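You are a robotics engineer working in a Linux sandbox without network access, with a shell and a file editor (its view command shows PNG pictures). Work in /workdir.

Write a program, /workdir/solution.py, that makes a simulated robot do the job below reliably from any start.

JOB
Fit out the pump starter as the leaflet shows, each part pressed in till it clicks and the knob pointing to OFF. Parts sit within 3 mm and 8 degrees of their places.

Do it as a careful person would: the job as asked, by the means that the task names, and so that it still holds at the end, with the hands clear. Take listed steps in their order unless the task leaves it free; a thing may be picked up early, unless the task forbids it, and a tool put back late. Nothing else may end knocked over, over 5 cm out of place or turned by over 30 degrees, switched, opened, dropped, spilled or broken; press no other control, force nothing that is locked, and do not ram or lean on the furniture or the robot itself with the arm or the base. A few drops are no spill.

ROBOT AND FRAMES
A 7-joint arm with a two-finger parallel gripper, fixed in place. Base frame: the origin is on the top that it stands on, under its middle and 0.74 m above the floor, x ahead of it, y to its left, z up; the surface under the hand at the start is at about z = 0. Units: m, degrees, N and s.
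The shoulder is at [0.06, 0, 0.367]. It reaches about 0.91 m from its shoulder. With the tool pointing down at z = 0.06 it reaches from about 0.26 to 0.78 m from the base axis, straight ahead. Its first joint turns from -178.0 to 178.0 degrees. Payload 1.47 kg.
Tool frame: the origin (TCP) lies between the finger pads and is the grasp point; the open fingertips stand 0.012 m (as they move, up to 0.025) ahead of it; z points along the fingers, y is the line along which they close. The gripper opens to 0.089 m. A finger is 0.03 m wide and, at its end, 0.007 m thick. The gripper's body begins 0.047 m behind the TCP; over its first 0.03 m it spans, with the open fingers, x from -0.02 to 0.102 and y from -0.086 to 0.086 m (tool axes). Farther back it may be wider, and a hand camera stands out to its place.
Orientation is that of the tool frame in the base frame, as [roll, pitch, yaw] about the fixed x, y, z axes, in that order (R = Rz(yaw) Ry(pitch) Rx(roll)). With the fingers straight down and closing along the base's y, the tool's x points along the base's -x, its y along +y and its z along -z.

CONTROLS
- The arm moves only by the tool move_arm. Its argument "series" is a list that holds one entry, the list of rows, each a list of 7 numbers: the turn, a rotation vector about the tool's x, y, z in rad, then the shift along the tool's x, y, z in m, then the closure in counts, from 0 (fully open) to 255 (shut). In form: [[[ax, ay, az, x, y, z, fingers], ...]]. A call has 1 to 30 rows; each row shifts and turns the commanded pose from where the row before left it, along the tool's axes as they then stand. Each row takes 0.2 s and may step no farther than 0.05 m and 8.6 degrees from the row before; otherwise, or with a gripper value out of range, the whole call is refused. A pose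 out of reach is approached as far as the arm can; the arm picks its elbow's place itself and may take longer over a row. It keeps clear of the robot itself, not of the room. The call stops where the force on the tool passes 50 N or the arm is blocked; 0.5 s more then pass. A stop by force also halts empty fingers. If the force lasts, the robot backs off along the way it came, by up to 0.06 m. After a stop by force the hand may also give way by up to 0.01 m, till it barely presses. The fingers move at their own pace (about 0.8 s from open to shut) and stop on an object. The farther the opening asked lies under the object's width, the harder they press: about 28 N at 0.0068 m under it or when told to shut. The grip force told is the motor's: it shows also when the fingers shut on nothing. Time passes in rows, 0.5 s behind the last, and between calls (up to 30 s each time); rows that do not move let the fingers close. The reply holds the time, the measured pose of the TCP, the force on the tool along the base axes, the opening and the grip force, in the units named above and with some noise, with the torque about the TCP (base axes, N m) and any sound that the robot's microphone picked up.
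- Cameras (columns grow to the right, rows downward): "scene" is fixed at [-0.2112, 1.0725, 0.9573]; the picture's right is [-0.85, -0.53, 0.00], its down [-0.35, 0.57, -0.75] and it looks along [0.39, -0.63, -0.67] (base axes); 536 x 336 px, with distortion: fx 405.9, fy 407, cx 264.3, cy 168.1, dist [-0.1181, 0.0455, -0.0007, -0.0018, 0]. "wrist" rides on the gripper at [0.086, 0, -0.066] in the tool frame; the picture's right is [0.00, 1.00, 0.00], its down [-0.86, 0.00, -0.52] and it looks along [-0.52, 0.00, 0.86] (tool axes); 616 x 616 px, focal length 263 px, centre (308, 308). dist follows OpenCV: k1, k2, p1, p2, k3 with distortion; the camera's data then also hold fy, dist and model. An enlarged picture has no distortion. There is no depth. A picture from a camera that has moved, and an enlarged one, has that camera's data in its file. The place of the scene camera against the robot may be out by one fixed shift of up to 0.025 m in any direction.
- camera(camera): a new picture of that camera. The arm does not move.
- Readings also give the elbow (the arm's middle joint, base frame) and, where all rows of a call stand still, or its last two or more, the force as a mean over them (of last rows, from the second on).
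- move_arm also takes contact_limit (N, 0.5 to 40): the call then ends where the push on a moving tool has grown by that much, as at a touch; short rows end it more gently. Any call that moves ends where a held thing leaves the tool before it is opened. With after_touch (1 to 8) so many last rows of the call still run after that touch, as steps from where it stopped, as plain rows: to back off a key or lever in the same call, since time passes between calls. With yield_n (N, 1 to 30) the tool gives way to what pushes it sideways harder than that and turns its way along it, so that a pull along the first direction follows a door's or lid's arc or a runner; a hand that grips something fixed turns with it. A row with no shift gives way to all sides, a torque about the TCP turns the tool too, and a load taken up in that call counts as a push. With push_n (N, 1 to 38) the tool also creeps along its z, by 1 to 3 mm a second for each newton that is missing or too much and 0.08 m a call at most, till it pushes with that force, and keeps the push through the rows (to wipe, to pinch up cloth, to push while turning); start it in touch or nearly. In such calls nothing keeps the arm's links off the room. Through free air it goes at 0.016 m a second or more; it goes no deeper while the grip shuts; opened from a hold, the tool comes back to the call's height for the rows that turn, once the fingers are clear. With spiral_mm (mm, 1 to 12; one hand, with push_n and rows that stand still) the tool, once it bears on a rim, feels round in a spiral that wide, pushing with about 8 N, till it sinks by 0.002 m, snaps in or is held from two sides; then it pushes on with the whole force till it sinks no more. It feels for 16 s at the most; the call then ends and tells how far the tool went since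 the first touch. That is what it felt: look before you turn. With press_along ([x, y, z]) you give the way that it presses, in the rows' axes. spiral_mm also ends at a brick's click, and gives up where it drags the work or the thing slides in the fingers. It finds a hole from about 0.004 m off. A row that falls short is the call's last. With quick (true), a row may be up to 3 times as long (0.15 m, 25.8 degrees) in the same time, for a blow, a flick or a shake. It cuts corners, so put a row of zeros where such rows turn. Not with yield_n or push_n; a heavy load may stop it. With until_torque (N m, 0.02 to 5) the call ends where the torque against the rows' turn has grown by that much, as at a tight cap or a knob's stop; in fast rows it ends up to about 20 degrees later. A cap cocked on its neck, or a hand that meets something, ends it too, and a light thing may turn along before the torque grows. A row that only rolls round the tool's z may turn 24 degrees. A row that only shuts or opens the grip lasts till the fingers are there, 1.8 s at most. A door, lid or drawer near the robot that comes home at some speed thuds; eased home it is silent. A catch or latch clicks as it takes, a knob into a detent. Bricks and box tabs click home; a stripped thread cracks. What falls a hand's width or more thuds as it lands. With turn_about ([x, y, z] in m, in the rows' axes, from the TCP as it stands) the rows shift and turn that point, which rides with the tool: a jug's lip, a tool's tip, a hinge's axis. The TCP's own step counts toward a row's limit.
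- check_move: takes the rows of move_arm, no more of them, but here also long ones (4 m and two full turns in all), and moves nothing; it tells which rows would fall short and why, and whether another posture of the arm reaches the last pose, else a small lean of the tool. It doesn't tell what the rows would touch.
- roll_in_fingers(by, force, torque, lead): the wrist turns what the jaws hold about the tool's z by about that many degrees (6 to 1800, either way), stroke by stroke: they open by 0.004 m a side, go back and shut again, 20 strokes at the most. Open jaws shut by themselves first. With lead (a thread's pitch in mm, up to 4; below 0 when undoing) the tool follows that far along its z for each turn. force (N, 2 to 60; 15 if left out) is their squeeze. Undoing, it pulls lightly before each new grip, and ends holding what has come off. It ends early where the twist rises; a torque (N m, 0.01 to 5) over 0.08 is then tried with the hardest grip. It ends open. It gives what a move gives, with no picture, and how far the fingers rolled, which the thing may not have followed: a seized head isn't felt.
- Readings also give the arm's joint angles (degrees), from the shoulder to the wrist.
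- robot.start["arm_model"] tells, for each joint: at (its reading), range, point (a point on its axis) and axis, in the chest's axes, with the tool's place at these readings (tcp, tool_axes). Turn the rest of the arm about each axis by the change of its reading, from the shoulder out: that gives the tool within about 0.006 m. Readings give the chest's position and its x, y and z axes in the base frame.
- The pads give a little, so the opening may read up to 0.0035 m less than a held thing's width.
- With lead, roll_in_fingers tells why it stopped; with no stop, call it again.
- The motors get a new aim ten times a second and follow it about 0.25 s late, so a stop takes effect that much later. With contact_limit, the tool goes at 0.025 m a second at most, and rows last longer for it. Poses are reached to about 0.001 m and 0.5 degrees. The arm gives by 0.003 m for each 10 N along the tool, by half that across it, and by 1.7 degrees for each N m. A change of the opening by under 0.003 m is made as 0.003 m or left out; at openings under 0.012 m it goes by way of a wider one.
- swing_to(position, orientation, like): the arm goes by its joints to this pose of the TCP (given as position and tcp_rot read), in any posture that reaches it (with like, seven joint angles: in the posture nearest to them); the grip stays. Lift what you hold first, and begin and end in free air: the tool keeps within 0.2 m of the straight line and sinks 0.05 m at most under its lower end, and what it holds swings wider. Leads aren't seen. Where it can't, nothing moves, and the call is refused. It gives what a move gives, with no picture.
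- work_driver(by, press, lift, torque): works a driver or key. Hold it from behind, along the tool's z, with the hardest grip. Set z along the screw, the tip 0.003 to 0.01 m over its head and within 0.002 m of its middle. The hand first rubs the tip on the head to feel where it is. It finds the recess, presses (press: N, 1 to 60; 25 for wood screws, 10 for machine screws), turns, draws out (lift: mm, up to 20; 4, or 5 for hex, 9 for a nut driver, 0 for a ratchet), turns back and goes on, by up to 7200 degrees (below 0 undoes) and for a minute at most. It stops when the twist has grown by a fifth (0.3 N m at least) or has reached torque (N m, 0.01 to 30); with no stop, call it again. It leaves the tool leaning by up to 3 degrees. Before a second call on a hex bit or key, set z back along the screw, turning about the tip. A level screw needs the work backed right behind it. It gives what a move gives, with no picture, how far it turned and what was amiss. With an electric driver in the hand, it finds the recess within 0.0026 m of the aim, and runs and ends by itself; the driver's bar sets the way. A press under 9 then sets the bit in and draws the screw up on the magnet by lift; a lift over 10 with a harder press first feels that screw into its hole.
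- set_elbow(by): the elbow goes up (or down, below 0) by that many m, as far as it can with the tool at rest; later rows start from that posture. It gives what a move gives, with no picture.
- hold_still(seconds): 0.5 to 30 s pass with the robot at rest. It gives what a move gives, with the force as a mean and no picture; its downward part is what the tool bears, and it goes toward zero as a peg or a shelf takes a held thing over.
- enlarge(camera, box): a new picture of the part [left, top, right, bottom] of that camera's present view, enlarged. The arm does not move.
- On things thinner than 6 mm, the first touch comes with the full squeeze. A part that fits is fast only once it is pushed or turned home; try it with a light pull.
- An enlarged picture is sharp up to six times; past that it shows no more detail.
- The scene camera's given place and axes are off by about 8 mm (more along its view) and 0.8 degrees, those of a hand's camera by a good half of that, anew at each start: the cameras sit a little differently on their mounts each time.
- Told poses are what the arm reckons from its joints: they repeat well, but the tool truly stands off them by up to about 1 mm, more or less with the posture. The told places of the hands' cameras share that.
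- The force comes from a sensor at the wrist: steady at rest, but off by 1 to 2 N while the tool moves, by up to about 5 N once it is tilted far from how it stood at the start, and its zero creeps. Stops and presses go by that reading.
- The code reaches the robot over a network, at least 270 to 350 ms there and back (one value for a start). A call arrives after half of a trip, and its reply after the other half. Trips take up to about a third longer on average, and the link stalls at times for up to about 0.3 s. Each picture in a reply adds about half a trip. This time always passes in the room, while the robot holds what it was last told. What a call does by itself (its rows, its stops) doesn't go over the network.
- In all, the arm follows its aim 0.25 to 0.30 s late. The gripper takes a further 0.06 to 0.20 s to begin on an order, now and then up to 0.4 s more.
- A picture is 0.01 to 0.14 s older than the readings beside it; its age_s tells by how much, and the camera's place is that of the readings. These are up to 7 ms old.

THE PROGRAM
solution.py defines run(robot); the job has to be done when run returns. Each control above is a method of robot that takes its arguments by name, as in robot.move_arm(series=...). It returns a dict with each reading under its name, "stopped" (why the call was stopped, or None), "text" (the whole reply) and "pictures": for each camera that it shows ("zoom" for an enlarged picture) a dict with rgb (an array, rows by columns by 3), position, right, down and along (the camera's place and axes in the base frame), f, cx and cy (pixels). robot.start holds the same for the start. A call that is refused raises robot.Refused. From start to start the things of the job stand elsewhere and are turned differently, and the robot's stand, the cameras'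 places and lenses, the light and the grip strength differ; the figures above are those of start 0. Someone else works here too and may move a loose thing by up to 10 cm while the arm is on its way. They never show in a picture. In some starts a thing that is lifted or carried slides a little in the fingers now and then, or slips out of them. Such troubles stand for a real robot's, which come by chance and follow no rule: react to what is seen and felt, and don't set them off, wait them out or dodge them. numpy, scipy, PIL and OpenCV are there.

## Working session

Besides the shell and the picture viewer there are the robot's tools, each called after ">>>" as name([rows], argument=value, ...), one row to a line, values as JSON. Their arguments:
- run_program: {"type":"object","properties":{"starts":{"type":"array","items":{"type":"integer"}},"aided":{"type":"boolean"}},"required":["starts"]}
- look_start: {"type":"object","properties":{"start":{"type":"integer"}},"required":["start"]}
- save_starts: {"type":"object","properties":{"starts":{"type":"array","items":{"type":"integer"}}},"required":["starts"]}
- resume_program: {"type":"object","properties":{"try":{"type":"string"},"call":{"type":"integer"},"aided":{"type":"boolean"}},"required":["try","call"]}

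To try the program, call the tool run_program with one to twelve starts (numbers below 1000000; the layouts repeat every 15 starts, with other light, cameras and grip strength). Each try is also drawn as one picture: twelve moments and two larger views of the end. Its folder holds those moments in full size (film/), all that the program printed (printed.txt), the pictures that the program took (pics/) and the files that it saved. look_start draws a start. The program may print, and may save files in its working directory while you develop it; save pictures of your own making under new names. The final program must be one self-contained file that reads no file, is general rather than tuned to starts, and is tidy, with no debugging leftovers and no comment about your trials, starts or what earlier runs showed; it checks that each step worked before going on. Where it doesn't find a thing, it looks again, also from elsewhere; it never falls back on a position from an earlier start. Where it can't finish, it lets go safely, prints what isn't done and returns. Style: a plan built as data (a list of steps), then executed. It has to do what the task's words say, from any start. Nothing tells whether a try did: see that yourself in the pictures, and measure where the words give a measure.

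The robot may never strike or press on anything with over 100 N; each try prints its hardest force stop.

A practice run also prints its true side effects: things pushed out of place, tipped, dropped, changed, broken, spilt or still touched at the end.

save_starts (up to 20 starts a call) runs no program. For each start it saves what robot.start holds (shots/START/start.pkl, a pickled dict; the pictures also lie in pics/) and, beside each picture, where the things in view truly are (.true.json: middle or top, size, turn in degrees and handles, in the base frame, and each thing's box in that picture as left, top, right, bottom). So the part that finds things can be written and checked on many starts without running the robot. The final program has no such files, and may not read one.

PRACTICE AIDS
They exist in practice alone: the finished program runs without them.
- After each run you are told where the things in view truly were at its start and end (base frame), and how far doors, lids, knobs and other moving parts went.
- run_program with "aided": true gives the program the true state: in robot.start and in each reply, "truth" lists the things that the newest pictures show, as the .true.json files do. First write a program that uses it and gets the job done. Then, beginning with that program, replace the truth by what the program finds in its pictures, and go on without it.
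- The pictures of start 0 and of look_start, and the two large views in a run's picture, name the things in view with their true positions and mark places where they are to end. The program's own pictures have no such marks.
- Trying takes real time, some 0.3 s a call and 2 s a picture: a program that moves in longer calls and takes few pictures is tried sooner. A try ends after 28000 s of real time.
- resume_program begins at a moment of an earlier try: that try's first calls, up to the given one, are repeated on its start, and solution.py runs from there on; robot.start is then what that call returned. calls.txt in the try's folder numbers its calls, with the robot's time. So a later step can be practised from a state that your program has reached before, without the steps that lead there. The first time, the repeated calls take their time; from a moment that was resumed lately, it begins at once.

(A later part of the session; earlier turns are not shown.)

```bash
cd /workdir; cat src/g_room.py
```

```text
# ---------------------------------------------------------------------------------------------
# Keeping clear of things
# ---------------------------------------------------------------------------------------------

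class Setback(Exception):
    """Something did not go as planned; the step may be tried again."""


class Chart:
    """Which cells of the bench were last seen bare, and which held something unknown."""
    CLUTTER_HEIGHT = 0.06

    def __init__(self):
        self.grid = Grid(4 * MM)
        self.bare, self.taken = np.zeros(self.grid.shape, bool), np.zeros(self.grid.shape, bool)
        self.to_clutter = np.ones(self.grid.shape)

    def update(self, view, bench, things):
        rgb = self.grid.rectify(view, 0, things)
        seen = ndimage.binary_erosion(rgb.any(2), iterations=2)
        bare = paint_maps(rgb, bench)["bench"] > 0.25
        steep = np.linalg.norm(self.grid.xy - view.eye[:2], axis=2) < 0.7 * view.eye[2]
        taken = seen & ndimage.binary_opening(~bare, np.ones((2, 2))) & (steep | ~self.bare)
        self.bare, self.taken = (self.bare | seen & bare) & ~taken, (self.taken & ~(seen & bare)) | taken
        self.measure()

    def explain(self, shape, frame):
        """What was charted round a thing that is now known is that thing."""
        middle = carry(frame, shape.middle)
        self.taken &= np.linalg.norm(self.grid.xy - middle[:2], axis=2) > 1.6 * shape.radius
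        self.measure()

    def measure(self):
        if self.taken.any():
            self.to_clutter = ndimage.distance_transform_edt(~self.taken) * self.grid.pitch


class Room:
    """The bench, its clutter, and a box or a cylinder round each solid of the known things."""
    SIGHT = 0.2

    def __init__(self, things, chart):
        self.things, self.chart = things, chart

    def distance(self, points):
        """How far each point keeps from the things and the clutter."""
        over = np.maximum(points[:, 2] - Chart.CLUTTER_HEIGHT, 0)
        gap = np.hypot(self.chart.to_clutter[self.chart.grid.cells(points)], over)
        for shape, frame in self.things:
            local = carry(inverse(frame), points)
            near = np.flatnonzero(((local > shape.low - self.SIGHT) & (local < shape.high + self.SIGHT)).all(1))
            for solid in shape.solids if len(near) else ():
                low, high = solid.corners.min(0), solid.corners.max(0)
                out = np.abs(local[near] - (low + high) / 2) - (high - low) / 2
                rounding = (high - low)[0] / 2 * solid.turned
                side = np.hypot(*np.maximum(out[:, :2] + rounding, 0).T) - rounding
                gap[near] = np.minimum(gap[near], np.hypot(np.maximum(side, 0), np.maximum(out[:, 2], 0)))
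        return gap

    def clearance(self, balls):
        """How far each ball (x, y, z, radius) keeps from everything, the bench included."""
        gap = self.distance(balls[..., :3].reshape(-1, 3)).reshape(balls.shape[:-1])
        return np.minimum(gap, balls[..., 2] + MM) - balls[..., 3]


def placed(balls, tools):
    """Balls that ride with the tool, at each of these poses."""
    centres = balls[:, :3] @ tools[:, :3, :3].transpose(0, 2, 1) + tools[:, None, :3, 3]
    return np.concatenate([centres, np.broadcast_to(balls[:, 3:], (*centres.shape[:2], 1))], 2)


def load_balls(shape, frame):
    """Balls on the walls and the top of the box round a thing that has this pose."""
    pitch = max(shape.radius / 4.5, 0.012)
    marks = [np.linspace(a, b, int((b - a) / pitch) + 2) for a, b in zip(shape.low + pitch / 4, shape.high - pitch / 4)]
    points = np.array(list(itertools.product(*marks)))
    points = points[((points == points.max(0)) | (points == points.min(0)) & [True, True, False]).any(1)]
    return np.c_[carry(frame, points), np.full(len(points), pitch / 3)]


@dataclass
class Reach:
    """A way of bringing the tool down to a pose, from a hover above it."""
    tool: np.ndarray
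    hover: np.ndarray
    posture: np.ndarray
    opening: float
    cost: float


TUCKED = [(-35, 0, 125, 0, 80), (-10, 0, 110, 0, 80)]  # joints two to six with the hand high and close in


def shortest_path(lengths):
    """The nodes on the way from node 0 to node 1, if there is one; a length of 0 means no link."""
    before = csgraph.dijkstra(lengths, indices=0, return_predecessors=True)[1]
    path = [1] if before[1] >= 0 else []
    while path and path[0]:
        path.insert(0, before[path[0]])
    return path


class Navigator:
    """Finds postures, approaches and routes in a room."""

    def __init__(self, chain, room):
        self.chain, self.room = chain, room

    def strain(self, q):
        """A cost for postures near a joint's end or with the elbow swung aside."""
        spare = np.degrees(np.minimum(q - self.chain.low, self.chain.high - q))
        return (ramp(spare, 28, 0) ** 2).sum(1) + np.abs(q[:, 2])

    def reaches(self, tools, opening, rise, slack=2 * MM, loads=None, slants=(0, 0.5, 1)):
        """For each tool pose its best Reach, or None.

        The fingers may come within slack of things. loads are the balls of what is held at each pose.
        """
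        tools = np.array(tools)
        best = [None] * len(tools)
        hand = hand_balls(opening)
        least = np.where(np.arange(len(hand)) < FINGER_BALLS, slack, 6 * MM)
        q, reached = np.zeros((len(tools), 7)), (self.room.clearance(placed(hand, tools)) > least).all(1)
        if reached.any():
            q[reached], reached[reached.copy()] = self.chain.solve(tools[reached])
        for slant in slants:
            todo = [k for k in np.flatnonzero(reached) if best[k] is None]
            if not todo:
                break
            ways = (1 - slant) * Z - slant * tools[todo, :3, 2]
            stages = np.repeat(tools[todo][None], 5, 0)
            stages[..., :3, 3] += np.multiply.outer([0, 0.15, 0.4, 0.7, 1], ways * rise / ways[:, 2:].clip(0.6))
            q_hover, ok = self.chain.solve(stages[-1], q[todo], 16)
            spare = self.room.clearance(placed(hand, stages.reshape(-1, 4, 4))).reshape(5, len(todo), -1) - least
            if loads is not None:
                lifts = np.pad(stages[..., :3, 3] - tools[todo, :3, 3], ((0, 0), (0, 0), (0, 1)))
                gaps = self.room.clearance(loads[todo] + lifts[:, :, None])
                ok &= (gaps[1:] >= np.minimum(gaps[0], 3 * MM) - 0.1 * MM).all((0, 2))
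            arm = np.minimum(*[self.room.clearance(self.chain.arm_balls(p)).min(1) for p in (q[todo], q_hover)])
            ok &= (spare.min((0, 2)) > 0) & (arm > 0.01) & (np.abs(q_hover - q[todo]).max(1) < 0.7)
            cost = (0.5 * slant + (self.strain(q[todo]) + self.strain(q_hover)) / 2 + ramp(arm, 0.04, 0.01)
                    + ramp(spare[1:, :, :FINGER_BALLS].min((0, 2)), 4 * MM, 0) * 0.5
                    + ramp(spare[..., FINGER_BALLS:].min((0, 2)), 0.015, 0))
            for n in np.flatnonzero(ok):
                best[todo[n]] = Reach(tools[todo[n]], stages[-1, n], q_hover[n], opening, cost[n])
        return best

    def clearance(self, q, balls):
        """The least gap of the hand, its load and the arm, for each posture."""
        hand = self.room.clearance(placed(balls, self.chain.forward(q)[0])).min(1)
        return np.minimum(hand, self.room.clearance(self.chain.arm_balls(q)).min(1))

    def detours(self, q):
        """Postures that lead from this one up into free air."""
        tool = self.chain.forward(q[None])[0][0]
        out = (tool[:3, 3] - SHOULDER) * [1, 1, 0]
        inward = -unit(out) * (np.linalg.norm(out) - 0.36)
        goals = [shifted(tool, z * Z + share * inward) for z, share in ((0.04, 0), (0.09, 0.15), (0.17, 0.4))]
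        lifted, reached = self.chain.solve(goals, q, 24)
        return np.vstack([lifted[reached], *[np.r_[q[0] + q[2], np.radians(arm), q[6]] for arm in TUCKED]])

    def route(self, start, goal, balls, margin=0.016):
        """Postures that lead to the goal, with each leg between them free."""
        ends = np.array([start, goal])
        places, gaps = self.chain.forward(ends)[0][:, :3, 3], self.clearance(ends, balls)
        nodes = np.vstack([ends, np.vstack([self.detours(q) for q in ends]).clip(self.chain.low, self.chain.high)])

        def spare(q):
            """The room to spare at each posture. Less is asked near an end that is cramped itself."""
            away = np.linalg.norm(self.chain.forward(q)[0][:, None, :3, 3] - places, axis=2)
            return self.clearance(q, balls) - np.minimum((gaps - 2 * MM + 0.1 * away).min(1), margin)

        @cache
        def spare_between(a, b):
            return spare(np.linspace(nodes[a], nodes[b], int(np.abs(nodes[a] - nodes[b]).max() / 0.03) + 2)).min()

        for more, least in ((0, 0), (90, 0), (0, -0.6 * margin)):
            scattered = RANDOM.choice(nodes, more) + RANDOM.normal(0, [0.25, 0.2, 0.05, 0.2, 0.2, 0.3, 0.5], (more, 7))
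            nodes = np.vstack([nodes, scattered.clip(self.chain.low, self.chain.high)])
            usable = spare(nodes) > least
            lengths = (np.abs(nodes[:, None] - nodes).max(2) + 0.1) * np.outer(usable, usable)
            while path := shortest_path(lengths):
                blocked = next((leg for leg in zip(path, path[1:]) if spare_between(*leg) <= least), None)
                if not blocked:
                    return nodes[path[1:]]
                lengths[blocked] = lengths[blocked[::-1]] = 0
        raise Setback("there is no free way for the arm")

    def viewpoints(self, camera, target, distance, balls):
        """Free tool poses from which the hand camera sees the target: (pose, posture, cost)."""
        sight = turn(Y, -10) @ Z
        leans = (-35, -15, 10, 30, 50, 65)
        rots = np.array([tool_axes(turn(Z, a) @ Y, lean) for a in range(0, 360, 20) for lean in leans])
        tools = np.array([pose(target - rot @ (distance * sight + camera[:3, 3]), rot) for rot in rots])
        q, ok = self.chain.solve(tools)
        ok &= self.clearance(q, balls) > 0.035
        cost = self.strain(q) + np.abs(np.resize(leans, len(q)) - 10) / 25
        return [(tools[k], q[k], cost[k]) for k in np.flatnonzero(ok)]


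# ---------------------------------------------------------------------------------------------
# Choosing grips and moves
# ---------------------------------------------------------------------------------------------

@dataclass
class Grip:
    """A way of taking a part; hold is the part's pose in the tool's frame once the jaws are shut."""
    source: np.ndarray
    hold: np.ndarray
    width: float
    pick: Reach
    cost: float


@dataclass
class Move:
    """A grip, and the pose in which the part is to be left."""
    grip: Grip
    target: np.ndarray
    place: Reach
    cost: float
    to_seat: bool = False


def pad_cover(points, width):
    """The share of such points, given in the tool's frame, that the pads cover."""
    tip, x, z = tip_lead(width), points[..., 0], points[..., 2]
    depth = np.minimum(PAD_HALF - np.abs(x), np.minimum(tip - z, z - tip + PAD_LENGTH))
    return ramp(depth, 0, 4 * MM).mean(-1) * (depth.max(-1) > 3 * MM)


def best_hold(kind, pinch, rot, floors):
    """Where the pads bear best on a part when the tool is turned by rot in the part's frame.

    floors are (direction, height) pairs that the fingertips must stay above. Gives the part's
    pose in the tool's frame and the share of the part's face that is covered.
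    """
    tip, middle = tip_lead(pinch.width), pinch.face.mean(0)
    places = np.array(list(itertools.product(np.arange(-16, 17), [0], np.arange(-10, 44, 0.5)))) * MM
    ok = places[:, 2] + ((kind.shape.corners - middle) @ rot)[:, 2].min() > -0.036
    for (up, height), side in itertools.product([*floors, *kind.floors], (-PAD_HALF, PAD_HALF)):
        ok &= (middle + ([side, 0, tip] - places) @ rot.T) @ up >= height
    if not ok.any():
        return np.eye(4), 0.0
    places = places[ok]
    cover = pad_cover(places[:, None] + (pinch.face - middle) @ rot, pinch.width)
    k = (cover - 12 * np.abs(places[:, 0]) - 3 * np.abs(places[:, 2] - tip + 0.015) - (cover == 0)).argmax()
    return pose(places[k] - rot.T @ middle, rot.T), cover[k]


TIP_FLOOR = 2.3 * MM


def bench_floor(kind, up, lift=0.0):
    return up, (kind.shape.corners @ up).min() + TIP_FLOOR + lift


@dataclass
class Seating:
    """A hold with which a part can be put home, and the hand's way there."""
    hold: np.ndarray
    width: float
    place: Reach
    cost: float


@dataclass
class Planner:
    """Chooses the next move for a part, in a room that holds everything else."""
    navigator: Navigator
    posture: np.ndarray
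    kind: Kind
    frame: np.ndarray
    seat: np.ndarray
    failed_grips: list
    known_seatings: list = field(default_factory=list)

    GAP, SEAT_GAP, RISE = 0.014, 0.008, 0.05
    LEAN_COSTS = {0: 0, 12: 0.1, 25: 0.4, 38: 0.9, -12: 0.4, -25: 1.2, -38: 2}  # a low camera judges depth badly
    SKEWS = ([(0, 0)], [(0, -15), (0, 15), (-12, 0), (12, 0)],  # degrees out of level, and round the upright
             [*itertools.product((-15, 15), (-15, 15)), (0, -28), (0, 28), (-24, 0), (24, 0)],
             [*itertools.product((-20, 20), (-28, 28)), (0, -38), (0, 38), (-40, 0), (40, 0)])

    @property
    def up(self):
        """The part's own direction that points upward."""
        return self.kind.nearest_up(self.frame[2, :3])

    @property
    def upright(self):
        return self.up @ self.kind.up > 0.5

    def step_on(self):
        """To the seat if it stands upright, else stand it up."""
        return self.seat_move() if self.upright else self.bench_move(self.tipping_grips())

    def next_move(self):
        """A step on; failing that, a move to a roomier place."""
        return (self.step_on() or self.move_aside(self.is_handy) or (self.upright and self.seat_move(np.inf))
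                or self.move_aside(lambda frame: True))

    def move_aside(self, is_handy):
        return self.bench_move([(grip, self.up) for grip in self.loose_grips()], is_handy)

    def is_handy(self, frame):
        """Whether the part, left in that pose, could be taken a step further."""
        return bool(replace(self, frame=frame).step_on())

    def picks(self, tools, width):
        loads = np.array([load_balls(self.kind.shape, self.frame)] * len(tools))
        rise = max(self.RISE, self.kind.headroom * MM)
        found = self.navigator.reaches(tools, width + self.GAP, rise, loads=loads)
        if not any(found):
            found = self.navigator.reaches(tools, width + self.SEAT_GAP, rise, MM, loads)
        return [None if reach is None or self.has_failed(reach.tool) else reach for reach in found]

    def has_failed(self, tool):
        return any(np.less(gap_between(tool, failed), (0.012, 20)).all() for failed in self.failed_grips)

    def travel(self, pick, place):
        return 0.12 * np.abs(pick.posture - self.posture).max() + 0.2 * np.abs(place.posture - pick.posture).max()

    def seatings(self):
        """The holds that suit the seat, the best first; each is as deep as the socket allows."""
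        kind, found = self.kind, self.known_seatings
        if found:
            return found
        for (pinch, closing), lean in itertools.product(kind.level_closings(kind.up), self.LEAN_COSTS):
            for higher in (0, 2, 4):
                floor = kind.up, (kind.tips + higher) * MM
                hold, cover = best_hold(kind, pinch, tool_axes(closing, lean, kind.up), [floor])
                tools = (self.seat @ inverse(hold))[None]
                if not cover or self.navigator.room.clearance(placed(hand_balls(pinch.width), tools)).min() < 0.8 * MM:
                    continue
                place, = self.navigator.reaches(tools, pinch.width + self.SEAT_GAP, (kind.travel + kind.headroom) * MM,
                                                0.2 * MM, slants=(0,))
                if place:
                    cost = self.LEAN_COSTS[lean] + pinch.cost + higher / 20 + place.cost
                    found.append(Seating(hold, pinch.width, place, cost))
                    break
        found.sort(key=lambda s: s.cost)
        return found

    def seat_move(self, slack=1.3):
        """The best move to the seat, with a hold that costs at most slack more than the best of all."""
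        kind, moves = self.kind, []
        sources = [f for f in (self.frame @ pose(rot=a) for a in kind.alike) if f[2, :3] @ kind.up > 0.9]
        for seating in self.seatings() if sources else ():
            if seating.cost > min([self.seatings()[0].cost + slack] + [m.cost - 0.1 for m in moves]):
                break
            picks = self.picks([source @ inverse(seating.hold) for source in sources], seating.width)
            moves += [Move(Grip(source, seating.hold, seating.width, pick, pick.cost), self.seat, seating.place,
                           seating.cost + pick.cost + self.travel(pick, seating.place), to_seat=True)
                      for source, pick in zip(sources, picks) if pick]
        return min(moves, key=lambda m: m.cost, default=None)

    def press_reach(self):
        """How to set the fingertips on the top of a part that stands in its socket.

        A pointer that is free to spin is pressed with one corner of them, on its axis.
        """
        kind, up = self.kind, self.kind.up
        top = up * ((kind.shape.solids[0] if kind.straddle else kind.shape).corners @ up).max()
        closings = [X, -X] if kind.straddle else [turn(up, a) @ X for a in range(0, 360, 30)]
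        for leans in ((0,), (-15, 15), (-30, 30))[kind.spins:]:
            tools = [self.seat @ pose(top, tool_axes(closing, lean, up) @ turn(X, 10 * kind.spins))
                     @ pose([PAD_HALF * np.sign(lean), -TIP_THICKNESS * kind.spins, -tip_lead(kind.straddle)])
                     for closing in closings for lean in leans]
            found = self.navigator.reaches(tools, kind.straddle, kind.travel * MM + 0.025, 0.2 * MM, slants=(0,))
            if any(found):
                return min(filter(None, found), key=lambda reach: reach.cost + self.travel(reach, reach))
        raise Setback("there is no room to press on it")

    def tipping_grips(self):
        """Ways of taking the part so that a quarter turn of the hand raises its top: (grip, new upward axis)."""
        kind, grips = self.kind, []
        for (pinch, closing), tip in itertools.product(kind.level_closings(self.up, tipping=True), (-90, 90)):
            new_up = turn(closing, -tip) @ self.up
            if (new_up - self.up) @ kind.up < 0.5:
                continue
            floors = [bench_floor(kind, self.frame[2, :3]), bench_floor(kind, new_up)]
            holds = [best_hold(kind, pinch, tool_axes(closing, lean, self.up), floors)
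                     for lean in range(-45, 71, 5) if -45 <= lean + tip <= 70]
            picks = self.picks([self.frame @ inverse(hold) for hold, _ in holds], pinch.width)
            grips += [(Grip(self.frame, hold, pinch.width, pick, pick.cost + 0.5 * (1 - cover)), new_up)
                      for (hold, cover), pick in zip(holds, picks) if pick and cover]
        return grips

    def loose_grips(self):
        """Ways of taking the part just to carry it. Jaws that come askew turn it as they shut."""
        kind, grips, plain = self.kind, [], {}
        leans = (-48, -36, -24, -12, 0, 12, 24, 36, 48, 60)
        lifts = np.array([0, 6] if kind.shape.lowest(self.frame) < 3 * MM else [0, 3, 6, 10, 15, 21]) * MM
        for (pinch, closing), lean, lift in itertools.product(kind.level_closings(self.up), leans, lifts):
            floor = bench_floor(kind, self.frame[2, :3], lift)
            hold, cover = best_hold(kind, pinch, tool_axes(closing, lean, self.up), [floor])
            across = hold[:3, :3] @ np.cross(self.up, closing)
            plain.setdefault(pinch, []).extend(shifted(hold, across * s * MM) for s in (0, -9, 9) if cover)
        for skews in self.SKEWS:
            for pinch, skew in itertools.product(plain, skews):
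                grips += self.skewed_grips(pinch, plain[pinch], *skew)
            if min((grip.cost for grip in grips), default=np.inf) < 2.2:
                break
        return grips

    def skewed_grips(self, pinch, holds, tilt, twist):
        """Grips with the jaws askew by so much. Past the part's diagonal they would turn it the wrong way."""
        middle, across = pinch.face.mean(0), np.cross(self.up, pinch.closing)
        less, rot, more = (turn(self.up, k * twist) @ turn(across, k * tilt) for k in (0.9, 1, 1.1))
        narrows = np.ptp(self.kind.shape.corners @ less @ pinch.closing) - np.ptp(
            self.kind.shape.corners @ more @ pinch.closing)
        skew, closing = pose(middle - rot @ middle, rot), rot @ pinch.closing
        span = np.ptp(pinch.face @ closing) + pinch.width * closing @ pinch.closing
        span = np.clip(span, pinch.width, pinch.width + 0.02)
        if narrows > 0.3 * MM or span + self.SEAT_GAP > OPENINGS[-1] or not holds:
            return []
        tools = np.array([self.frame @ skew @ inverse(hold) for hold in holds])
        tips = placed(hand_balls(span + self.GAP)[:FINGER_BALLS], tools)
        tools[:, 2, 3] += np.maximum(TIP_FLOOR - MM - (tips[..., 2] - tips[..., 3]).min(1), 0)
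        shut = [inverse(tool) @ self.frame @ skew for tool in tools]
        shut = [shifted(hold, -Y * carry(hold, middle)[1]) for hold in shut]
        covers = [pad_cover(carry(hold, pinch.face), pinch.width) for hold in shut]
        upset = 0.9 * self.kind.shape.radius * (abs(tilt) + abs(twist))
        return [Grip(self.frame, hold, pinch.width, pick,
                     pick.cost + upset + 1.5 * (1 - cover) + angle_between(tool[:3, 2], -Z) / 60)
                for tool, hold, cover, pick in zip(tools, shut, covers, self.picks(tools, span))
                if pick and cover > (0.2 if upset else 0.05)]

    def free_spots(self, elsewhere):
        """Bare places on the bench where the hand can come straight down, the handiest first."""
        room, shape = self.navigator.room, self.kind.shape
        grid, here = room.chart.grid, carry(self.frame, shape.middle)[:2]
        bare = room.chart.bare | (np.linalg.norm(grid.xy - here, axis=2) < 2.2 * shape.radius) & ~room.chart.taken
        spots, edge = grid.xy[::4, ::4], ndimage.distance_transform_edt(bare)[::4, ::4] * grid.pitch
        out, away = (np.linalg.norm(spots - at, axis=2) for at in (SHOULDER[:2], here))
        good = (edge > shape.radius + 0.01) & (out > 0.26) & (out < 0.62) & (away >= 0.05 * elsewhere)
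        spots, edge, away = spots[good], edge[good], away[good]
        low, middle, high = (room.distance(np.c_[spots, np.full(len(spots), z)]) for z in (0.005, 0.1, 0.2))
        edge, headroom = np.minimum(edge, low), np.minimum(middle, high) * (low > shape.radius)
        cost = (2 * away + np.linalg.norm(spots - self.seat[:2, 3], axis=1)
                + ramp(edge, shape.radius + 0.04, shape.radius) + ramp(headroom, 0.1, 0.085))
        chosen = []
        for k in np.argsort(cost):
            if len(chosen) < 12 and headroom[k] > 0.085 and all(np.linalg.norm(spots[k] - s) > 0.06 for s, _ in chosen):
                chosen.append((spots[k], cost[k]))
        return chosen

    def bench_move(self, grips, is_handy=None):
        """The best of these grips with a place on the bench; given a test, another place that passes it."""
        shape, moves = self.kind.shape, []
        spots = self.free_spots(elsewhere=bool(is_handy)) if grips else []
        for grip, up in sorted(grips, key=lambda g: g[0].cost)[:8] if spots else ():
            if moves and grip.cost > min(m.cost for m in moves) - 0.5:
                break
            side = unit(np.cross(up, np.roll(up, 1)))
            level = np.array([np.cross(side, up), side, up])
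            options = [(resting(shape, turn(Z, a) @ level, spot), extra)
                       for spot, extra in spots for a in range(0, 360, 30)]
            places = self.navigator.reaches([target @ inverse(grip.hold) for target, _ in options],
                                            grip.width + self.GAP, self.RISE, slants=(0,))
            moves += [Move(grip, target, place, grip.cost + extra + place.cost + self.travel(grip.pick, place))
                      for (target, extra), place in zip(options, places) if place]
        moves.sort(key=lambda m: m.cost)
        return next((m for m in moves[:100:5] if not is_handy or is_handy(m.target)), None)
```

```bash
cd /workdir; cat src/h_hand.py src/i_scout.py
```

```text
# ---------------------------------------------------------------------------------------------
# The robot
# ---------------------------------------------------------------------------------------------

class Hand:
    """The robot's controls in terms of poses, with its latest readings.

    Rows count from the commanded pose, which is kept in aim; tool is the measured one.
    """
    GIVE = 0.5 * MM  # how far the aim is moved for each newton of sideways force

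    def __init__(self, robot):
        self.robot, self.chain = robot, Chain(robot.start)
        self.closure, self.clicks = 0, 0
        self.mount, self.offset = np.zeros(6), np.zeros(3)
        self.note(robot.start)
        self.aim = self.tool
        self.lens = View(robot.start["pictures"]["wrist"])
        self.camera = inverse(self.tool) @ self.lens.told

    def note(self, reply):
        self.tool, self.posture = reply_pose(reply), np.radians(reply["joint angles"])
        self.opening, self.force = reply["gripper_width"], np.array(reply["force"])
        self.stopped = reply["stopped"]
        self.touched = "force" in (self.stopped or "")
        self.clicks += any(line.startswith("heard") and ("snap" in line or "click" in line)
                           for line in reply["text"].lower().splitlines())

    def call(self, control, **arguments):
        self.note(getattr(self.robot, control)(**arguments))

    def run_rows(self, rows, **options):
        """Whether the rows ran to their end."""
        for k in range(0, len(rows), 30):
            self.call("move_arm", series=[[[*map(float, row), self.closure] for row in rows[k:k + 30]]], **options)
            if self.stopped:
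                self.aim = self.tool
                return False
        return True

    def command(self, goal, pace, **options):
        """Take the aim straight to a pose in rows of that length; whether nothing stopped the tool."""
        far, angle = gap_between(self.aim, goal)
        count, step = int(max(far / pace, angle / 5)) + 1, step_between(self.aim, goal)
        poses = [nudged(self.aim, step * k / count) for k in range(count + 1)]
        steps = [inverse(a) @ b for a, b in zip(poses, poses[1:])]
        self.aim = goal
        return self.run_rows([[*turn_of(s[:3, :3]), *s[:3, 3]] for s in steps], **options)

    def glide(self, goal, pace=0.015, **options):
        """A command that ends in free air, where the tool shows what the aim truly is."""
        done = self.command(goal, pace, **options)
        far, angle = gap_between(self.aim, self.tool)
        self.aim = nudged(self.aim, step_between(self.aim, self.tool) * (0.5 if far < 1.5 * MM and angle < 1 else 1))
        return done

    def settle(self, goal, within=0.4 * MM):
        """Go to a nearby pose and take out what is left of the way, as seen from above."""
        for k in range(4):
            if k:
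                self.glide(raised(goal, 2.5 * MM), 0.005)
            self.glide(goal, 0.005)
            if np.linalg.norm((self.tool - goal)[:2, 3]) < within and gap_between(self.tool, goal)[1] < 0.6:
                return

    def push(self, depth, force):
        """Press on by a step, giving way to the sideways share of the force on the tool."""
        sideways = unit(force[:2]) * np.clip(np.linalg.norm(force[:2]) - 0.6, 0, 6)
        return self.command(shifted(self.aim, [*self.GIVE * sideways, -depth]), 0.005)

    def relax(self):
        """Stop pressing: take the aim back to where the tool is."""
        self.command(self.tool, 0.005)

    def swing(self, posture):
        """Go by the joints to a posture, in legs short enough to keep to the planned path."""
        count = int(np.abs(posture - self.posture).max() / math.radians(50)) + 1
        legs = np.linspace(self.posture, posture, count + 1)[1:]
        for q, tool in zip(legs, self.chain.forward(legs)[0]):
            try:
                self.call("swing_to", position=tool[:3, 3].tolist(), like=np.degrees(q).tolist(),
                          orientation=Rotation.from_matrix(tool[:3, :3]).as_euler("xyz", degrees=True).tolist())
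                self.aim = self.tool
            except self.robot.Refused:
                self.glide(tool, 0.03)
            if self.stopped or gap_between(self.tool, tool)[0] > 0.02:
                raise Setback(f"the arm stopped on its way ({self.stopped})")

    def set_fingers(self, opening):
        self.closure = int(round(np.interp(opening, OPENINGS, CLOSURES)))
        self.run_rows([np.zeros(6)])

    def lens_at(self, tool):
        """A view for working out what the hand camera would see with the tool there."""
        self.lens.told = tool @ self.camera
        self.lens.remount(self.mount)
        return self.lens

    def look(self, point=None, half_width=0.0, screens=()):
        """The hand camera's view, enlarged round a point if one is given."""
        if point is None:
            picture = self.robot.camera(camera="wrist")["pictures"]["wrist"]
        else:
            lens = self.lens_at(self.tool)
            half = int(np.clip(half_width * lens.scale_at(point), 52, lens.size.min() / 2))
            u, v = np.clip(lens.project(point), half, lens.size - half).astype(int).tolist()
            box = [u - half, v - half, u + half, v + half]
            picture = self.robot.enlarge(camera="wrist", box=box)["pictures"]["zoom"]
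        view = View({**picture, "position": picture["position"] - self.offset}, self.mount)
        view.tool = view.told @ inverse(self.camera)
        view.screens = [(finger_shape(self.opening), view.tool), *screens]
        return view

    def reconcile(self, tools, views):
        """Find the fixed shift between the told places of the camera and those of the tool."""
        slopes = np.vstack([np.c_[tool[:3, :3], np.eye(3)] for tool in tools] + [0.2 * np.eye(6)[3:]])
        misses = [(view.told - tool @ self.camera)[:3, 3] for tool, view in zip(tools, views)]
        step = np.linalg.lstsq(slopes, np.r_[np.ravel(misses), 0, 0, 0], rcond=None)[0]
        self.camera, self.offset = shifted(self.camera, step[:3]), self.offset + step[3:]
        for view in views:
            view.told = shifted(view.told, -step[3:])


# ---------------------------------------------------------------------------------------------
# Looking round the bench
# ---------------------------------------------------------------------------------------------

ROUGHLY_LEVEL = spread([15, 15, 8], [1.5, 1.5, 5])
SCREWED_DOWN = spread([15, 15, 0.02], [0.02, 0.02, 3])


def solve_mount(views, frames):
    """The camera's correction and the one pose of a thing that best explain where each view saw it."""
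    marks = rectangle((0.2, 0.14), 0)
    sightings = [inverse(view.frame) @ frame for view, frame in zip(views, frames)]

    def misses(x):
        mount, common = pose(x[:3], turn_by(x[3:6])), carry(nudged(frames[0], x[6:]), marks)
        seen = [carry(view.told @ mount @ s, marks) - common for view, s in zip(views, sightings)]
        return np.r_[np.ravel(seen), 0.05 * x[:3], common[:, 2]] / MM

    x = optimize.least_squares(misses, np.zeros(12), loss="soft_l1", x_scale=0.01).x
    return x[:6], nudged(frames[0], x[6:])


class Scout:
    """Knows where things are, and looks for them."""

    def __init__(self, robot):
        self.hand, self.chart, self.parts = Hand(robot), Chart(), leaflet_parts()
        self.starter = self.leaflet = self.bench = None
        self.load, self.posts, self.last_views = np.zeros((0, 4)), [], []
        self.first_pictures = robot.start["pictures"]

    def things(self, but=None):
        known = [(STAND, np.eye(4))]
        if self.starter is not None:
            known += [(STARTER, self.starter), *backdrop(self.leaflet)]
        return known + [(p.kind.shape, p.frame) for p in self.parts if p.frame is not None and p is not but]

    def screens(self, but=None):
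        """The known things that cannot be seen through."""
        return [(shape, frame) for shape, frame in self.things(but) if shape is not COVER]

    def navigator(self, but=None):
        return Navigator(self.hand.chain, Room(self.things(but), self.chart))

    def balls(self):
        return np.vstack([hand_balls(self.hand.opening), self.load])

    def go(self, posture, but=None):
        for waypoint in self.navigator(but).route(self.hand.posture, posture, self.balls()):
            self.hand.swing(waypoint)

    def viewpoints(self, target, distance):
        """Postures to look at a place from, the handiest first."""
        found = self.navigator().viewpoints(self.hand.camera, target, distance, self.balls())
        return sorted(found, key=lambda v: v[2] + 0.3 * np.abs(v[1] - self.hand.posture).max())

    def go_and_face(self, target, distance):
        found = self.viewpoints(target, distance)
        if found:
            self.go(found[0][1])
        return bool(found)

    def spot_starter_in(self, view):
        bench = bench_colour(view.rgb, self.bench)
        score, frame = spot_starter(view, bench) if bench is not None else (0, None)
        if score > 0.6:
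            self.starter, self.leaflet = frame, spot_leaflet(view, bench, frame)[1]
        return score > 0.6

    def sweep(self):
        """Views from the fixed camera and from a hand that is held high and close in."""
        yield View(self.first_pictures["scene"])
        yield self.hand.look()
        for swing in sorted(range(-90, 91, 45), key=lambda a: abs(math.radians(a) - self.hand.posture[0])):
            tucked = np.radians([swing, -35, 0, 125, 0, 60, 0])
            self.hand.swing(np.r_[self.hand.posture[0], tucked[1:]])
            self.hand.swing(tucked)
            yield self.hand.look()
            yield View(self.hand.robot.camera(camera="scene")["pictures"]["scene"])

    def find_starter(self):
        for view in self.sweep():
            if self.spot_starter_in(view) and self.go_and_face(self.starter[:3, 3], 0.38):
                above = self.hand.look()
                behind = inverse(self.starter) @ self.leaflet
                if self.spot_starter_in(above):
                    self.leaflet = self.starter @ behind
                    self.bench = bench_colour(above.rgb)
                    return
        raise Setback("the starter is not to be seen")

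    def fit_starter(self, view):
        rough = spot_starter(view, bench_colour(view.rgb, self.bench))[1]
        fits = [fit_edges(STARTER, shifted(rough, z * Z), [view], ROUGHLY_LEVEL, (7, 4, 2, 1, 0.7))
                for z in (-0.007, 0, 0.007)]
        return max(fits, key=lambda fit: fit.agreement)

    def calibration_postures(self, count):
        """Postures whose views of the starter tell most about the camera's place on the hand."""
        corners = carry(self.starter, rectangle((0.24, 0.15), 0))
        aims = carry(self.starter, [(0, 0, 0), (-0.16, 0, 0), (0.16, 0, 0), (0, -0.14, 0), (0, 0.1, 0)])
        options = []
        for tool, posture, cost in itertools.chain(*[self.viewpoints(aim, 0.26) for aim in aims]):
            lens = self.hand.lens_at(tool)
            pixels = lens.project(corners)
            if cost < 1.2 and lens.holds(pixels, 5).all() and pixels[:, 1].max() < 0.63 * lens.size[1]:
                slopes = np.zeros((6, 9))
                slopes[:3, :3] = slopes[3:, 3:6] = lens.frame[:3, :3]
                slopes[:3, 3:6] = np.cross(lens.frame[:3, :3].T, self.starter[:3, 3] - lens.eye).T
                slopes[[0, 1, 5], [6, 7, 8]] = 1
                slopes /= spread(0.4, [0.5, 0.5, 0.1])[:, None]
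                options.append((posture, cost, slopes.T @ slopes))
        known, chosen = np.diag(1 / np.r_[spread(6, 0.6), 0.02, 0.02, 0.1] ** 2), []
        while options and len(chosen) < count:
            best = options.pop(int(np.argmax([np.linalg.slogdet(known + gain)[1] - 0.5 * cost - 0.1 * abs(q[6])
                                              for q, cost, gain in options])))
            known = known + best[2]
            chosen.append(best[0])
        return sorted(chosen, key=lambda q: q[6] * -np.sign(self.hand.posture[6]))

    def calibrate(self):
        """Find where the camera truly sits on the hand, and the starter, from views all round it."""
        tools, views, frames = [], [], []
        for posture in self.calibration_postures(8):
            self.go(posture)
            self.hand.call("hold_still", seconds=0.5)
            view = self.hand.look(self.starter[:3, 3], 0.17)
            fit = self.fit_starter(view)
            if fit.agreement > 0.5:
                tools.append(self.hand.tool)
                views.append(view)
                frames.append(fit.frame)
        if len(views) < 4:
            raise Setback("the starter does not show clearly enough")
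        self.hand.reconcile(tools, views)
        mount, starter = solve_mount(views, frames)
        for view in views:
            view.remount(mount)
        level = pose([*starter[:2, 3], 0], turn(Z, heading(starter[:3, 0])))
        fit = fit_edges(STARTER, starter, views, SCREWED_DOWN, (2, 1.2, 0.7), level, mount=mount)
        if fit.agreement < 0.5:
            raise Setback("the views of the starter do not agree")
        self.leaflet = fit.frame @ inverse(self.starter) @ self.leaflet
        self.starter, self.hand.mount = fit.frame, fit.mount

    def find_leaflet(self):
        for _ in range(3):
            self.go_and_face(self.leaflet[:3, 3] - 0.05 * self.leaflet[:3, 1], 0.38)
            view, before = self.hand.look(), self.leaflet
            score, self.leaflet = spot_leaflet(view, bench_colour(view.rgb, self.bench), self.starter)
            if score > 0.85 and gap_between(before, self.leaflet)[0] < 0.05:
                return

    def chart_view(self):
        view = self.hand.look()
        self.bench = bench_colour(view.rgb, self.bench)
        self.chart.update(view, self.bench, self.things())
        return view

    def examine(self, part, place):
        """Look closely at a place; the part's pose if it rests there."""
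        kind = part.kind
        view = self.hand.look(place, kind.shape.radius + 0.035, self.screens(part))
        fit, share = find_part(kind, view, place, self.bench)
        if fit and fit.agreement > 0.55 and fit.seen > 0.7 and share > kind.least_share:
            return afloat(kind.shape, fit.frame)

    def examine_cover(self, rough, view=None):
        view = view or self.hand.look(carry(rough, COVER.middle), 0.17)
        fits = [fit_edges(COVER, rough @ pose(rot=half), [view], spread([15, 15, 0.7], [0.3, 0.3, 6]), (8, 4, 2, 1))
                for half in HALF_TURNS]
        fit = max(fits, key=lambda f: f.agreement)
        if fit.agreement > 0.55 and fit.seen > 0.6:
            return fit.frame

    def scan(self):
        """Look closely at whatever in the present view could be a part that is missing."""
        view, grid = self.chart_view(), Grid(1.5 * MM)
        missing = sorted((p for p in self.parts if p.frame is None), key=lambda p: p.kind is not COVER_KIND)
        maps = None
        for part in missing:
            if part.kind is COVER_KIND:
                score, rough = spot_cover(view, self.bench, self.things())
                part.frame = self.examine_cover(rough) if score > 0.55 else None
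            else:
                maps = maps or paint_maps(grid.rectify(view, 0.015, self.things()), self.bench)
                known = [(carry(p.frame, p.kind.shape.middle), p.kind.shape.radius) for p in self.parts
                         if p.frame is not None and p.kind is not COVER_KIND]
                places = [place for place in patches_of(part.kind, maps, grid)
                          if all(np.linalg.norm((place - at)[:2]) > 0.8 * radius for at, radius in known)
                          and np.linalg.norm(place[:2] - view.eye[:2]) < 1.1 * view.eye[2]]
                part.frame = next((f for f in (self.examine(part, p) for p in places[:4]) if f is not None), None)
                part.hints += [p for p in places[:4] if all(np.linalg.norm(p - hint) > 0.03 for hint in part.hints)]
            if part.frame is not None:
                self.chart.explain(part.kind.shape, part.frame)

    def scan_at(self, station):
        if self.go_and_face(station, 0.36):
            self.scan()

    def stations(self, near):
        """Places from which the whole bench is seen, beginning with the given one."""
        lattice = [(x, y, 0) for x in np.arange(-0.5, 0.51, 0.25) for y in (-0.3, -0.1, 0.1)]
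        stations = [s for s in carry(self.starter, lattice) if 0.2 < np.linalg.norm((s - SHOULDER)[:2]) < 0.9]
        return [near, *sorted(stations, key=lambda s: np.linalg.norm(s - near))]

    def posts_round(self, middle, marks, distance=0.28):
        """Three postures that show all the marks: from above, and from two sides far apart."""
        options = []
        for tool, posture, cost in self.viewpoints(middle, distance):
            lens = self.hand.lens_at(tool)
            pixels, sight = lens.project(marks), unit(lens.eye - middle)
            if lens.holds(pixels, 5).all() and sight[2] > 0.7:
                options.append((posture, cost + 4 * ramp(pixels[:, 1].max() / lens.size[1], 0.6, 1), sight))
        chosen = sorted(options, key=lambda o: o[1] + angle_between(o[2], Z) / 10)[:1]
        while 0 < len(chosen) < 3:
            chosen.append(min(options, key=lambda o: o[1] - min(angle_between(o[2], c[2]) for c in chosen) / 10))
        return [posture for posture, _, _ in chosen]

    def views_from(self, posts, middle, half_width):
        views = []
        self.hand.set_fingers(OPENINGS[-1])
        for posture in posts:
            self.go(posture)
            self.hand.call("hold_still", seconds=0.5)
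            views.append(self.hand.look(middle, half_width, self.screens()))
        return views

    def views_of_starter(self):
        middle, corners = self.starter[:3, 3] + 0.03 * Z, carry(self.starter, rectangle((0.26, 0.17), 0.03))
        self.posts = self.posts or self.posts_round(middle, corners)
        return self.views_from(self.posts, middle, 0.17)

    def accept_tumbled(self, part, views, earlier, middle):
        fit, share = find_tumbled(part.kind, views, earlier, middle, self.bench)
        if fit.agreement > 0.55 and share > part.kind.least_share:
            part.frame = afloat(part.kind.shape, fit.frame)
            self.chart.explain(part.kind.shape, part.frame)
        return part.frame is not None

    def look_on_starter(self, part):
        """A part that has fallen on the starter shows as a change against the last views of it."""
        views = self.views_of_starter()
        for middle in spot_changes(views, self.last_views, self.starter, self.bench):
            if self.accept_tumbled(part, views, self.last_views, middle):
                return

    def follow_hints(self, part, reach):
        """A part that leans on something is made out from several sides."""
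        for away, place in sorted((np.linalg.norm(hint - part.lost_at), tuple(hint)) for hint in part.hints):
            place = np.array(place)
            posts = self.posts_round(place, place[None]) if away < reach else []
            if posts and self.accept_tumbled(part, self.views_from(posts, place, 0.08), (), place):
                return

    def look_for_cover(self, cover, place):
        """A cover that has come down aslant is made out from several sides, too."""
        middle = place + 0.05 * Z
        views = self.views_from(self.posts_round(middle, middle[None], 0.38), middle, 0.25)
        fit = find_tilted_cover(views, middle, self.bench) if views else None
        if fit and fit.agreement > 0.55:
            cover.frame = afloat(COVER, fit.frame)
            self.chart.explain(COVER, cover.frame)

    def look_round(self, part):
        """Chart the bench round a part anew, from several sides."""
        middle = carry(part.frame, part.kind.shape.middle) * [1, 1, 0]
        for x, y in rectangle((0.16, 0.16), 0)[:, :2]:
            self.scan_at(middle + [x, y, 0])

    def survey(self):
        for station in self.stations(self.starter[:3, 3]):
            if any(part.frame is None for part in self.parts):
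                self.scan_at(station)
        self.last_views = self.views_of_starter()

    def lose(self, part):
        part.lost_at, part.frame = carry(part.frame, part.kind.shape.middle) * [1, 1, 0], None
        part.in_socket = part.clicked = part.firm = False
        part.hints = []

    def locate(self, part):
        """Take a fresh look at a loose part and at the bench round it, and search for it if need be."""
        if part.frame is not None:
            middle = carry(part.frame, part.kind.shape.middle)
            if not self.go_and_face(middle, 0.36):
                return
            self.chart_view()
            seen = self.examine_cover(part.frame) if part.kind is COVER_KIND else self.examine(part, middle)
            if seen is None:
                self.lose(part)
            else:
                part.frame = seen
        part.lost_at = self.starter[:3, 3] if part.lost_at is None else part.lost_at
        stations = self.stations(part.lost_at)
        near, *others = [partial(self.scan_at, station) for station in stations]
        if part.kind is COVER_KIND:
            closer, *last = [partial(self.look_for_cover, part, station) for station in stations]
            looks = [near, closer, *others, *last]
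        else:
            looks = [near, partial(self.look_on_starter, part), partial(self.follow_hints, part, 0.15), *others,
                     partial(self.follow_hints, part, np.inf)]
        for look in looks:
            if part.frame is None:
                look()
        if part.frame is None:
            raise Setback("it is not to be found")
```

```bash
cd /workdir; ls; ls -d */031* 2>/dev/null; cat dev/trace.py; cat dev/e9.py; cat dev/again.py
```

```text
__pycache__
dev
pics
runs
shots
solution.py
src
start0
runs/031_start62
runs/031_start72
runs/031_start73
runs/031_start76
import pickle, time, json as _json
from PIL import Image as _Image
TR=open('trace.txt','w')
def log(*a): print(*a,file=TR,flush=True)
def mmdeg(step): return '['+' '.join('%.2f'%v for v in np.r_[step[:3]*1e3,np.degrees(step[3:])])+']'
np.set_printoptions(precision=2,suppress=True,linewidth=200)
class Spy:
    def __init__(self,robot): self.r,self.start,self.Refused,self.n=robot,robot.start,robot.Refused,0
    def __getattr__(self,name):
        def call(**k):
            try: out=getattr(self.r,name)(**k)
            except self.Refused as e: log('   REFUSED',name,e); raise
            self.n+=1;Spy.last=out;Spy.calls=self.n
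            if 'position' in out:
                known=('time','position','tcp_rot','force:','ft_torque','gripper_width','finger_force','joint angles','elbow','chest','mean force','joints allow','stops so far')
                extra=[l for l in out['text'].split('\n') if l.strip() and not l.startswith(known)]
                extra=[l for l in extra if not l.startswith('heard: snap') and not ('changed by as much' in l and k.get('contact_limit')==3)]
                if extra: log('   #%d t%.0f'%(self.n,out['time']),name,' / '.join(extra).replace('the force on the tool changed by as much as was asked','FORCE').replace("; the commanded pose now lies on the row's line, as far along as the tool got",'')[:260],'F',out['force'])
                if name=='swing_to' and np.abs(np.subtract(out['joint angles'],k['like'])).max()>12: log('   #%d POSTURE'%self.n,np.round(k['like']),out['joint angles'])
            return out
        return call
def wrap(cls,name,after=None,before=None):
    old=getattr(cls,name)
    def new(self,*a,**k):
        if before: before(self,*a,**k)
        out=old(self,*a,**k)
        if after: after(self,out,*a,**k)
        return out
    setattr(cls,name,new)
FITS=[];ALL=[]
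_fe=fit_edges
def fit_edges(shape,frame,views,*a,**k):
    fit=_fe(shape,frame,views,*a,**k);ALL.append((shape,frame,views[0],fit));del ALL[:-300];return fit
def keep(tag):
    shape,frame,v,fit=fit_edges.last
    FITS.append(dict(tag=tag,call=Spy.calls,jpg=cv2.imencode('.jpg',v.rgb,[1,97])[1],f=v.f,centre=v.centre,frame=v.frame,expected=frame,fit=fit.frame,agreement=fit.agreement,part=Spy.part,tool=v.tool,opening=Spy.job.hand.opening))
    return fit,frame
def lean(T): return '%.0f'%math.degrees(math.asin(np.clip(T[2,0],-1,1)))
def spy_on(job):
    Spy.job=job;Spy.part=None;h=job.hand
    def start_adv(s,p):
        k=s.parts.index(p)
        if k!=Spy.part: log('==',p.name,'call',Spy.calls)
        Spy.part=k;CHECK.append((Spy.calls,k,snapshot(s)))
    wrap(Fitter,'advance',before=start_adv);wrap(Fitter,'locate',before=start_adv)
    wrap(Fitter,'lose',before=lambda s,p:log('  LOSE',p.name,'#%d'%Spy.calls,p.frame[:3,3]))
    wrap(Fitter,'make_room_for',before=lambda s,p:log('  MAKE ROOM #%d'%Spy.calls))
    wrap(Fitter,'survey',lambda s,o:log('offset',s.hand.offset*1e3,'mount',mmdeg(s.hand.mount),'starter',s.starter[:3,3]*1e3,'%.1f'%heading(s.starter[:3,0]),'MISSING' if any(p.frame is None for p in s.parts) else '',[p.name for p in s.parts if p.frame is None]))
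    wrap(Fitter,'carry_out',before=lambda s,p,m:log(f' move #{Spy.calls} {"SEAT" if m.to_seat else "bench"} {lean(m.grip.pick.tool)}>{lean(m.place.tool)} w{m.grip.width*1e3:.0f} skew{gap_between(m.grip.pick.tool@m.grip.hold,m.grip.source)[1]:.0f} c{m.cost:.1f} from {m.grip.source[:2,3]} to {m.target[:2,3]}'))
    def after(name,fn):
        old=getattr(Fitter,name)
        def new(self,*a,**k):
            ALL.clear();before=self.grip and self.grip.hold
            try: return old(self,*a,**k)
            finally:
                if ALL: fn(self,before)
        setattr(Fitter,name,new)
    def best(tag):
        fit_edges.last=max(ALL,key=lambda a:a[3].agreement);fit,e=keep(tag);return f'  {tag} #{Spy.calls} a{fit.agreement:.2f} s{fit.seen:.2f}',fit,e
    def world(tag):
        def fn(s,b):
            t,fit,e=best(tag)
            if tag=='inspect': e=s.starter@s.parts[Spy.part].seat
            log(t,mmdeg(step_between(e,fit.frame)))
        return fn
    def hold(tag):
        def fn(s,b):
            a0=ALL[0][3].agreement;t,fit,e=best(tag);log(t,f'a0 {a0:.2f} w{h.opening*1e3:.1f}',mmdeg(step_between(b,s.grip.hold)) if b is not s.grip.hold else 'same')
        return fn
    after('confirm',world('confirm'));after('socket_of',world('starter'));after('seen_in_socket',world('inspect'));after('first_hold',hold('first'));after('check_hold',hold('hold'))
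    def pressing(s,home,rim,*a): Spy.home=home;Spy.rest=h.force;Spy.steps=[];log('  press #%d from'%Spy.calls,mmdeg(step_between(home,h.tool)))
    def pushed(s,o,*a):
        f=h.force-Spy.rest;Spy.steps.append('%.1f:%.0f'%((h.tool-Spy.home)[2,3]*1e3,f[2])+('(%.0f)'%np.hypot(*f[:2]) if np.hypot(*f[:2])>4 else '')+('*' if 'heard' in Spy.last['text'] else ''))
    wrap(Hand,'push',pushed)
    wrap(Fitter,'press',lambda s,o,home,rim,*a:log('    ',*Spy.steps,'->','CLICK' if any('*' in t for t in Spy.steps) else 'none',mmdeg(step_between(home,h.tool)),'F',h.force-Spy.rest),pressing)
CHECK=[];STRAY=[]
def pack(v): return dict(jpg=cv2.imencode('.jpg',v.rgb,[1,98])[1],f=v.f,centre=v.centre,frame=v.frame,tool=v.tool)
_sc=spot_changes
def spot_changes(views,earlier,starter,bench):
    m=_sc(views,earlier,starter,bench);s=Spy.job
    STRAY.append(dict(call=Spy.calls,part=Spy.part,views=[pack(v) for v in views],earlier=[pack(v) for v in earlier],middle=m,state=snapshot(s),fit=None));log('  CHANGE #%d'%Spy.calls,*[carry(inverse(starter),p)*1e3 for p in m]);return m
_ft=find_tumbled
def find_tumbled(kind,views,earlier,middle,bench):
    t=time.time();f,sh=_ft(kind,views,earlier,middle,bench)
    if not earlier: STRAY.append(dict(call=Spy.calls,part=Spy.part,views=[pack(v) for v in views],earlier=[],middle=[middle],state=snapshot(Spy.job)))
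    STRAY[-1]['fit']=f.frame;log('  TUMBLED #%d a%.2f s%.2f share%.2f'%(Spy.calls,f.agreement,f.seen,sh),'up',f.frame[2,:3],'at',middle,'%.0fs'%(time.time()-t));return f,sh
_ftc=find_tilted_cover
def find_tilted_cover(views,near,bench):
    t=time.time();f=_ftc(views,near,bench)
    STRAY.append(dict(call=Spy.calls,part=Spy.part,views=[pack(v) for v in views],earlier=[],middle=[near],state=snapshot(Spy.job),fit=f.frame))
    log('  TILTED #%d a%.2f s%.2f'%(Spy.calls,f.agreement,f.seen),'up',f.frame[2,:3],'at',f.frame[:3,3],'near',near,'%.0fs'%(time.time()-t));return f
def snapshot(s):
    return pickle.dumps(dict(starter=s.starter,leaflet=s.leaflet,bench=s.bench,hand={k:getattr(s.hand,k) for k in ('mount','offset','camera','closure','aim','posture')},parts=[{k:getattr(p,k) for k in ('frame','lost_at','in_socket','clicked','firm','fitted')} for p in s.parts],posts=s.posts,bare=np.packbits(s.chart.bare),taken=np.packbits(s.chart.taken)))
def revive(s,blob):
    st=pickle.loads(blob);s.starter,s.leaflet,s.bench=st['starter'],st['leaflet'],st['bench'];vars(s.hand).update(st['hand'])
    for p,d in zip(s.parts,st['parts']): vars(p).update(d)
    s.posts=st.get('posts',[])
    sh=s.chart.grid.shape;s.chart.bare,s.chart.taken=[np.unpackbits(st[k])[:sh[0]*sh[1]].reshape(sh).astype(bool) for k in ('bare','taken')];s.chart.measure()
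def resumed(robot,run,call):
    first=pickle.load(open(f'/workdir/runs/{run}/first.pkl','rb'));spy=Spy(robot);spy.start=first;spy.n=Spy.calls=call
    s=Fitter(spy);revive(s,[c for c in pickle.load(open(f'/workdir/runs/{run}/check.pkl','rb')) if c[0]==call][-1][2]);s.hand.call('hold_still',seconds=0.5);s.last_views=s.views_of_starter();return s
def save_all(s):
    pickle.dump(STRAY,open('stray.pkl','wb'));pickle.dump(FITS,open('fits.pkl','wb'));pickle.dump(CHECK,open('check.pkl','wb'));pickle.dump(s.hand.robot.start,open('first.pkl','wb'))
RESUME=None
import traceback
def attempt(name, action):
    try: action()
    except Setback as e:
        log('  SETBACK #%d'%Spy.calls,name,e);print(f"{name}: {e}");return False
    except Exception as e:
        log('  CRASH #%d'%Spy.calls,traceback.format_exc());print(f"{name}: CRASH {e}");return False
    return True
def run(robot):
    Spy.calls=0
    s=resumed(robot,*RESUME) if RESUME else Fitter(Spy(robot))
    spy_on(s)
    try:
        plan=make_plan(s)
        if RESUME: plan=[st for st in plan[4:] if not (isinstance(st.action,partial) and st.action.args[-1].fitted)]
        undone=execute(plan,s)
        if undone: attempt('stand down',s.stand_down)
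        log('END undone',[u.name for u in undone],'calls',Spy.calls,'t',Spy.last['time']);print('undone',[u.name for u in undone[:1]])
    finally:
        save_all(s)
LIFT_FORCE=38
_mp=make_plan
def make_plan(s):
    plan=_mp(s);knob=s.parts[-1]
    def again():
        if knob.fitted:
            knob.fitted=knob.in_socket=knob.clicked=knob.firm=False;s.advance(knob)
        s.fit(knob)
    return plan[:4]+plan[-4:-1]+[Step('again',again,4)]*6+plan[-1:]
```

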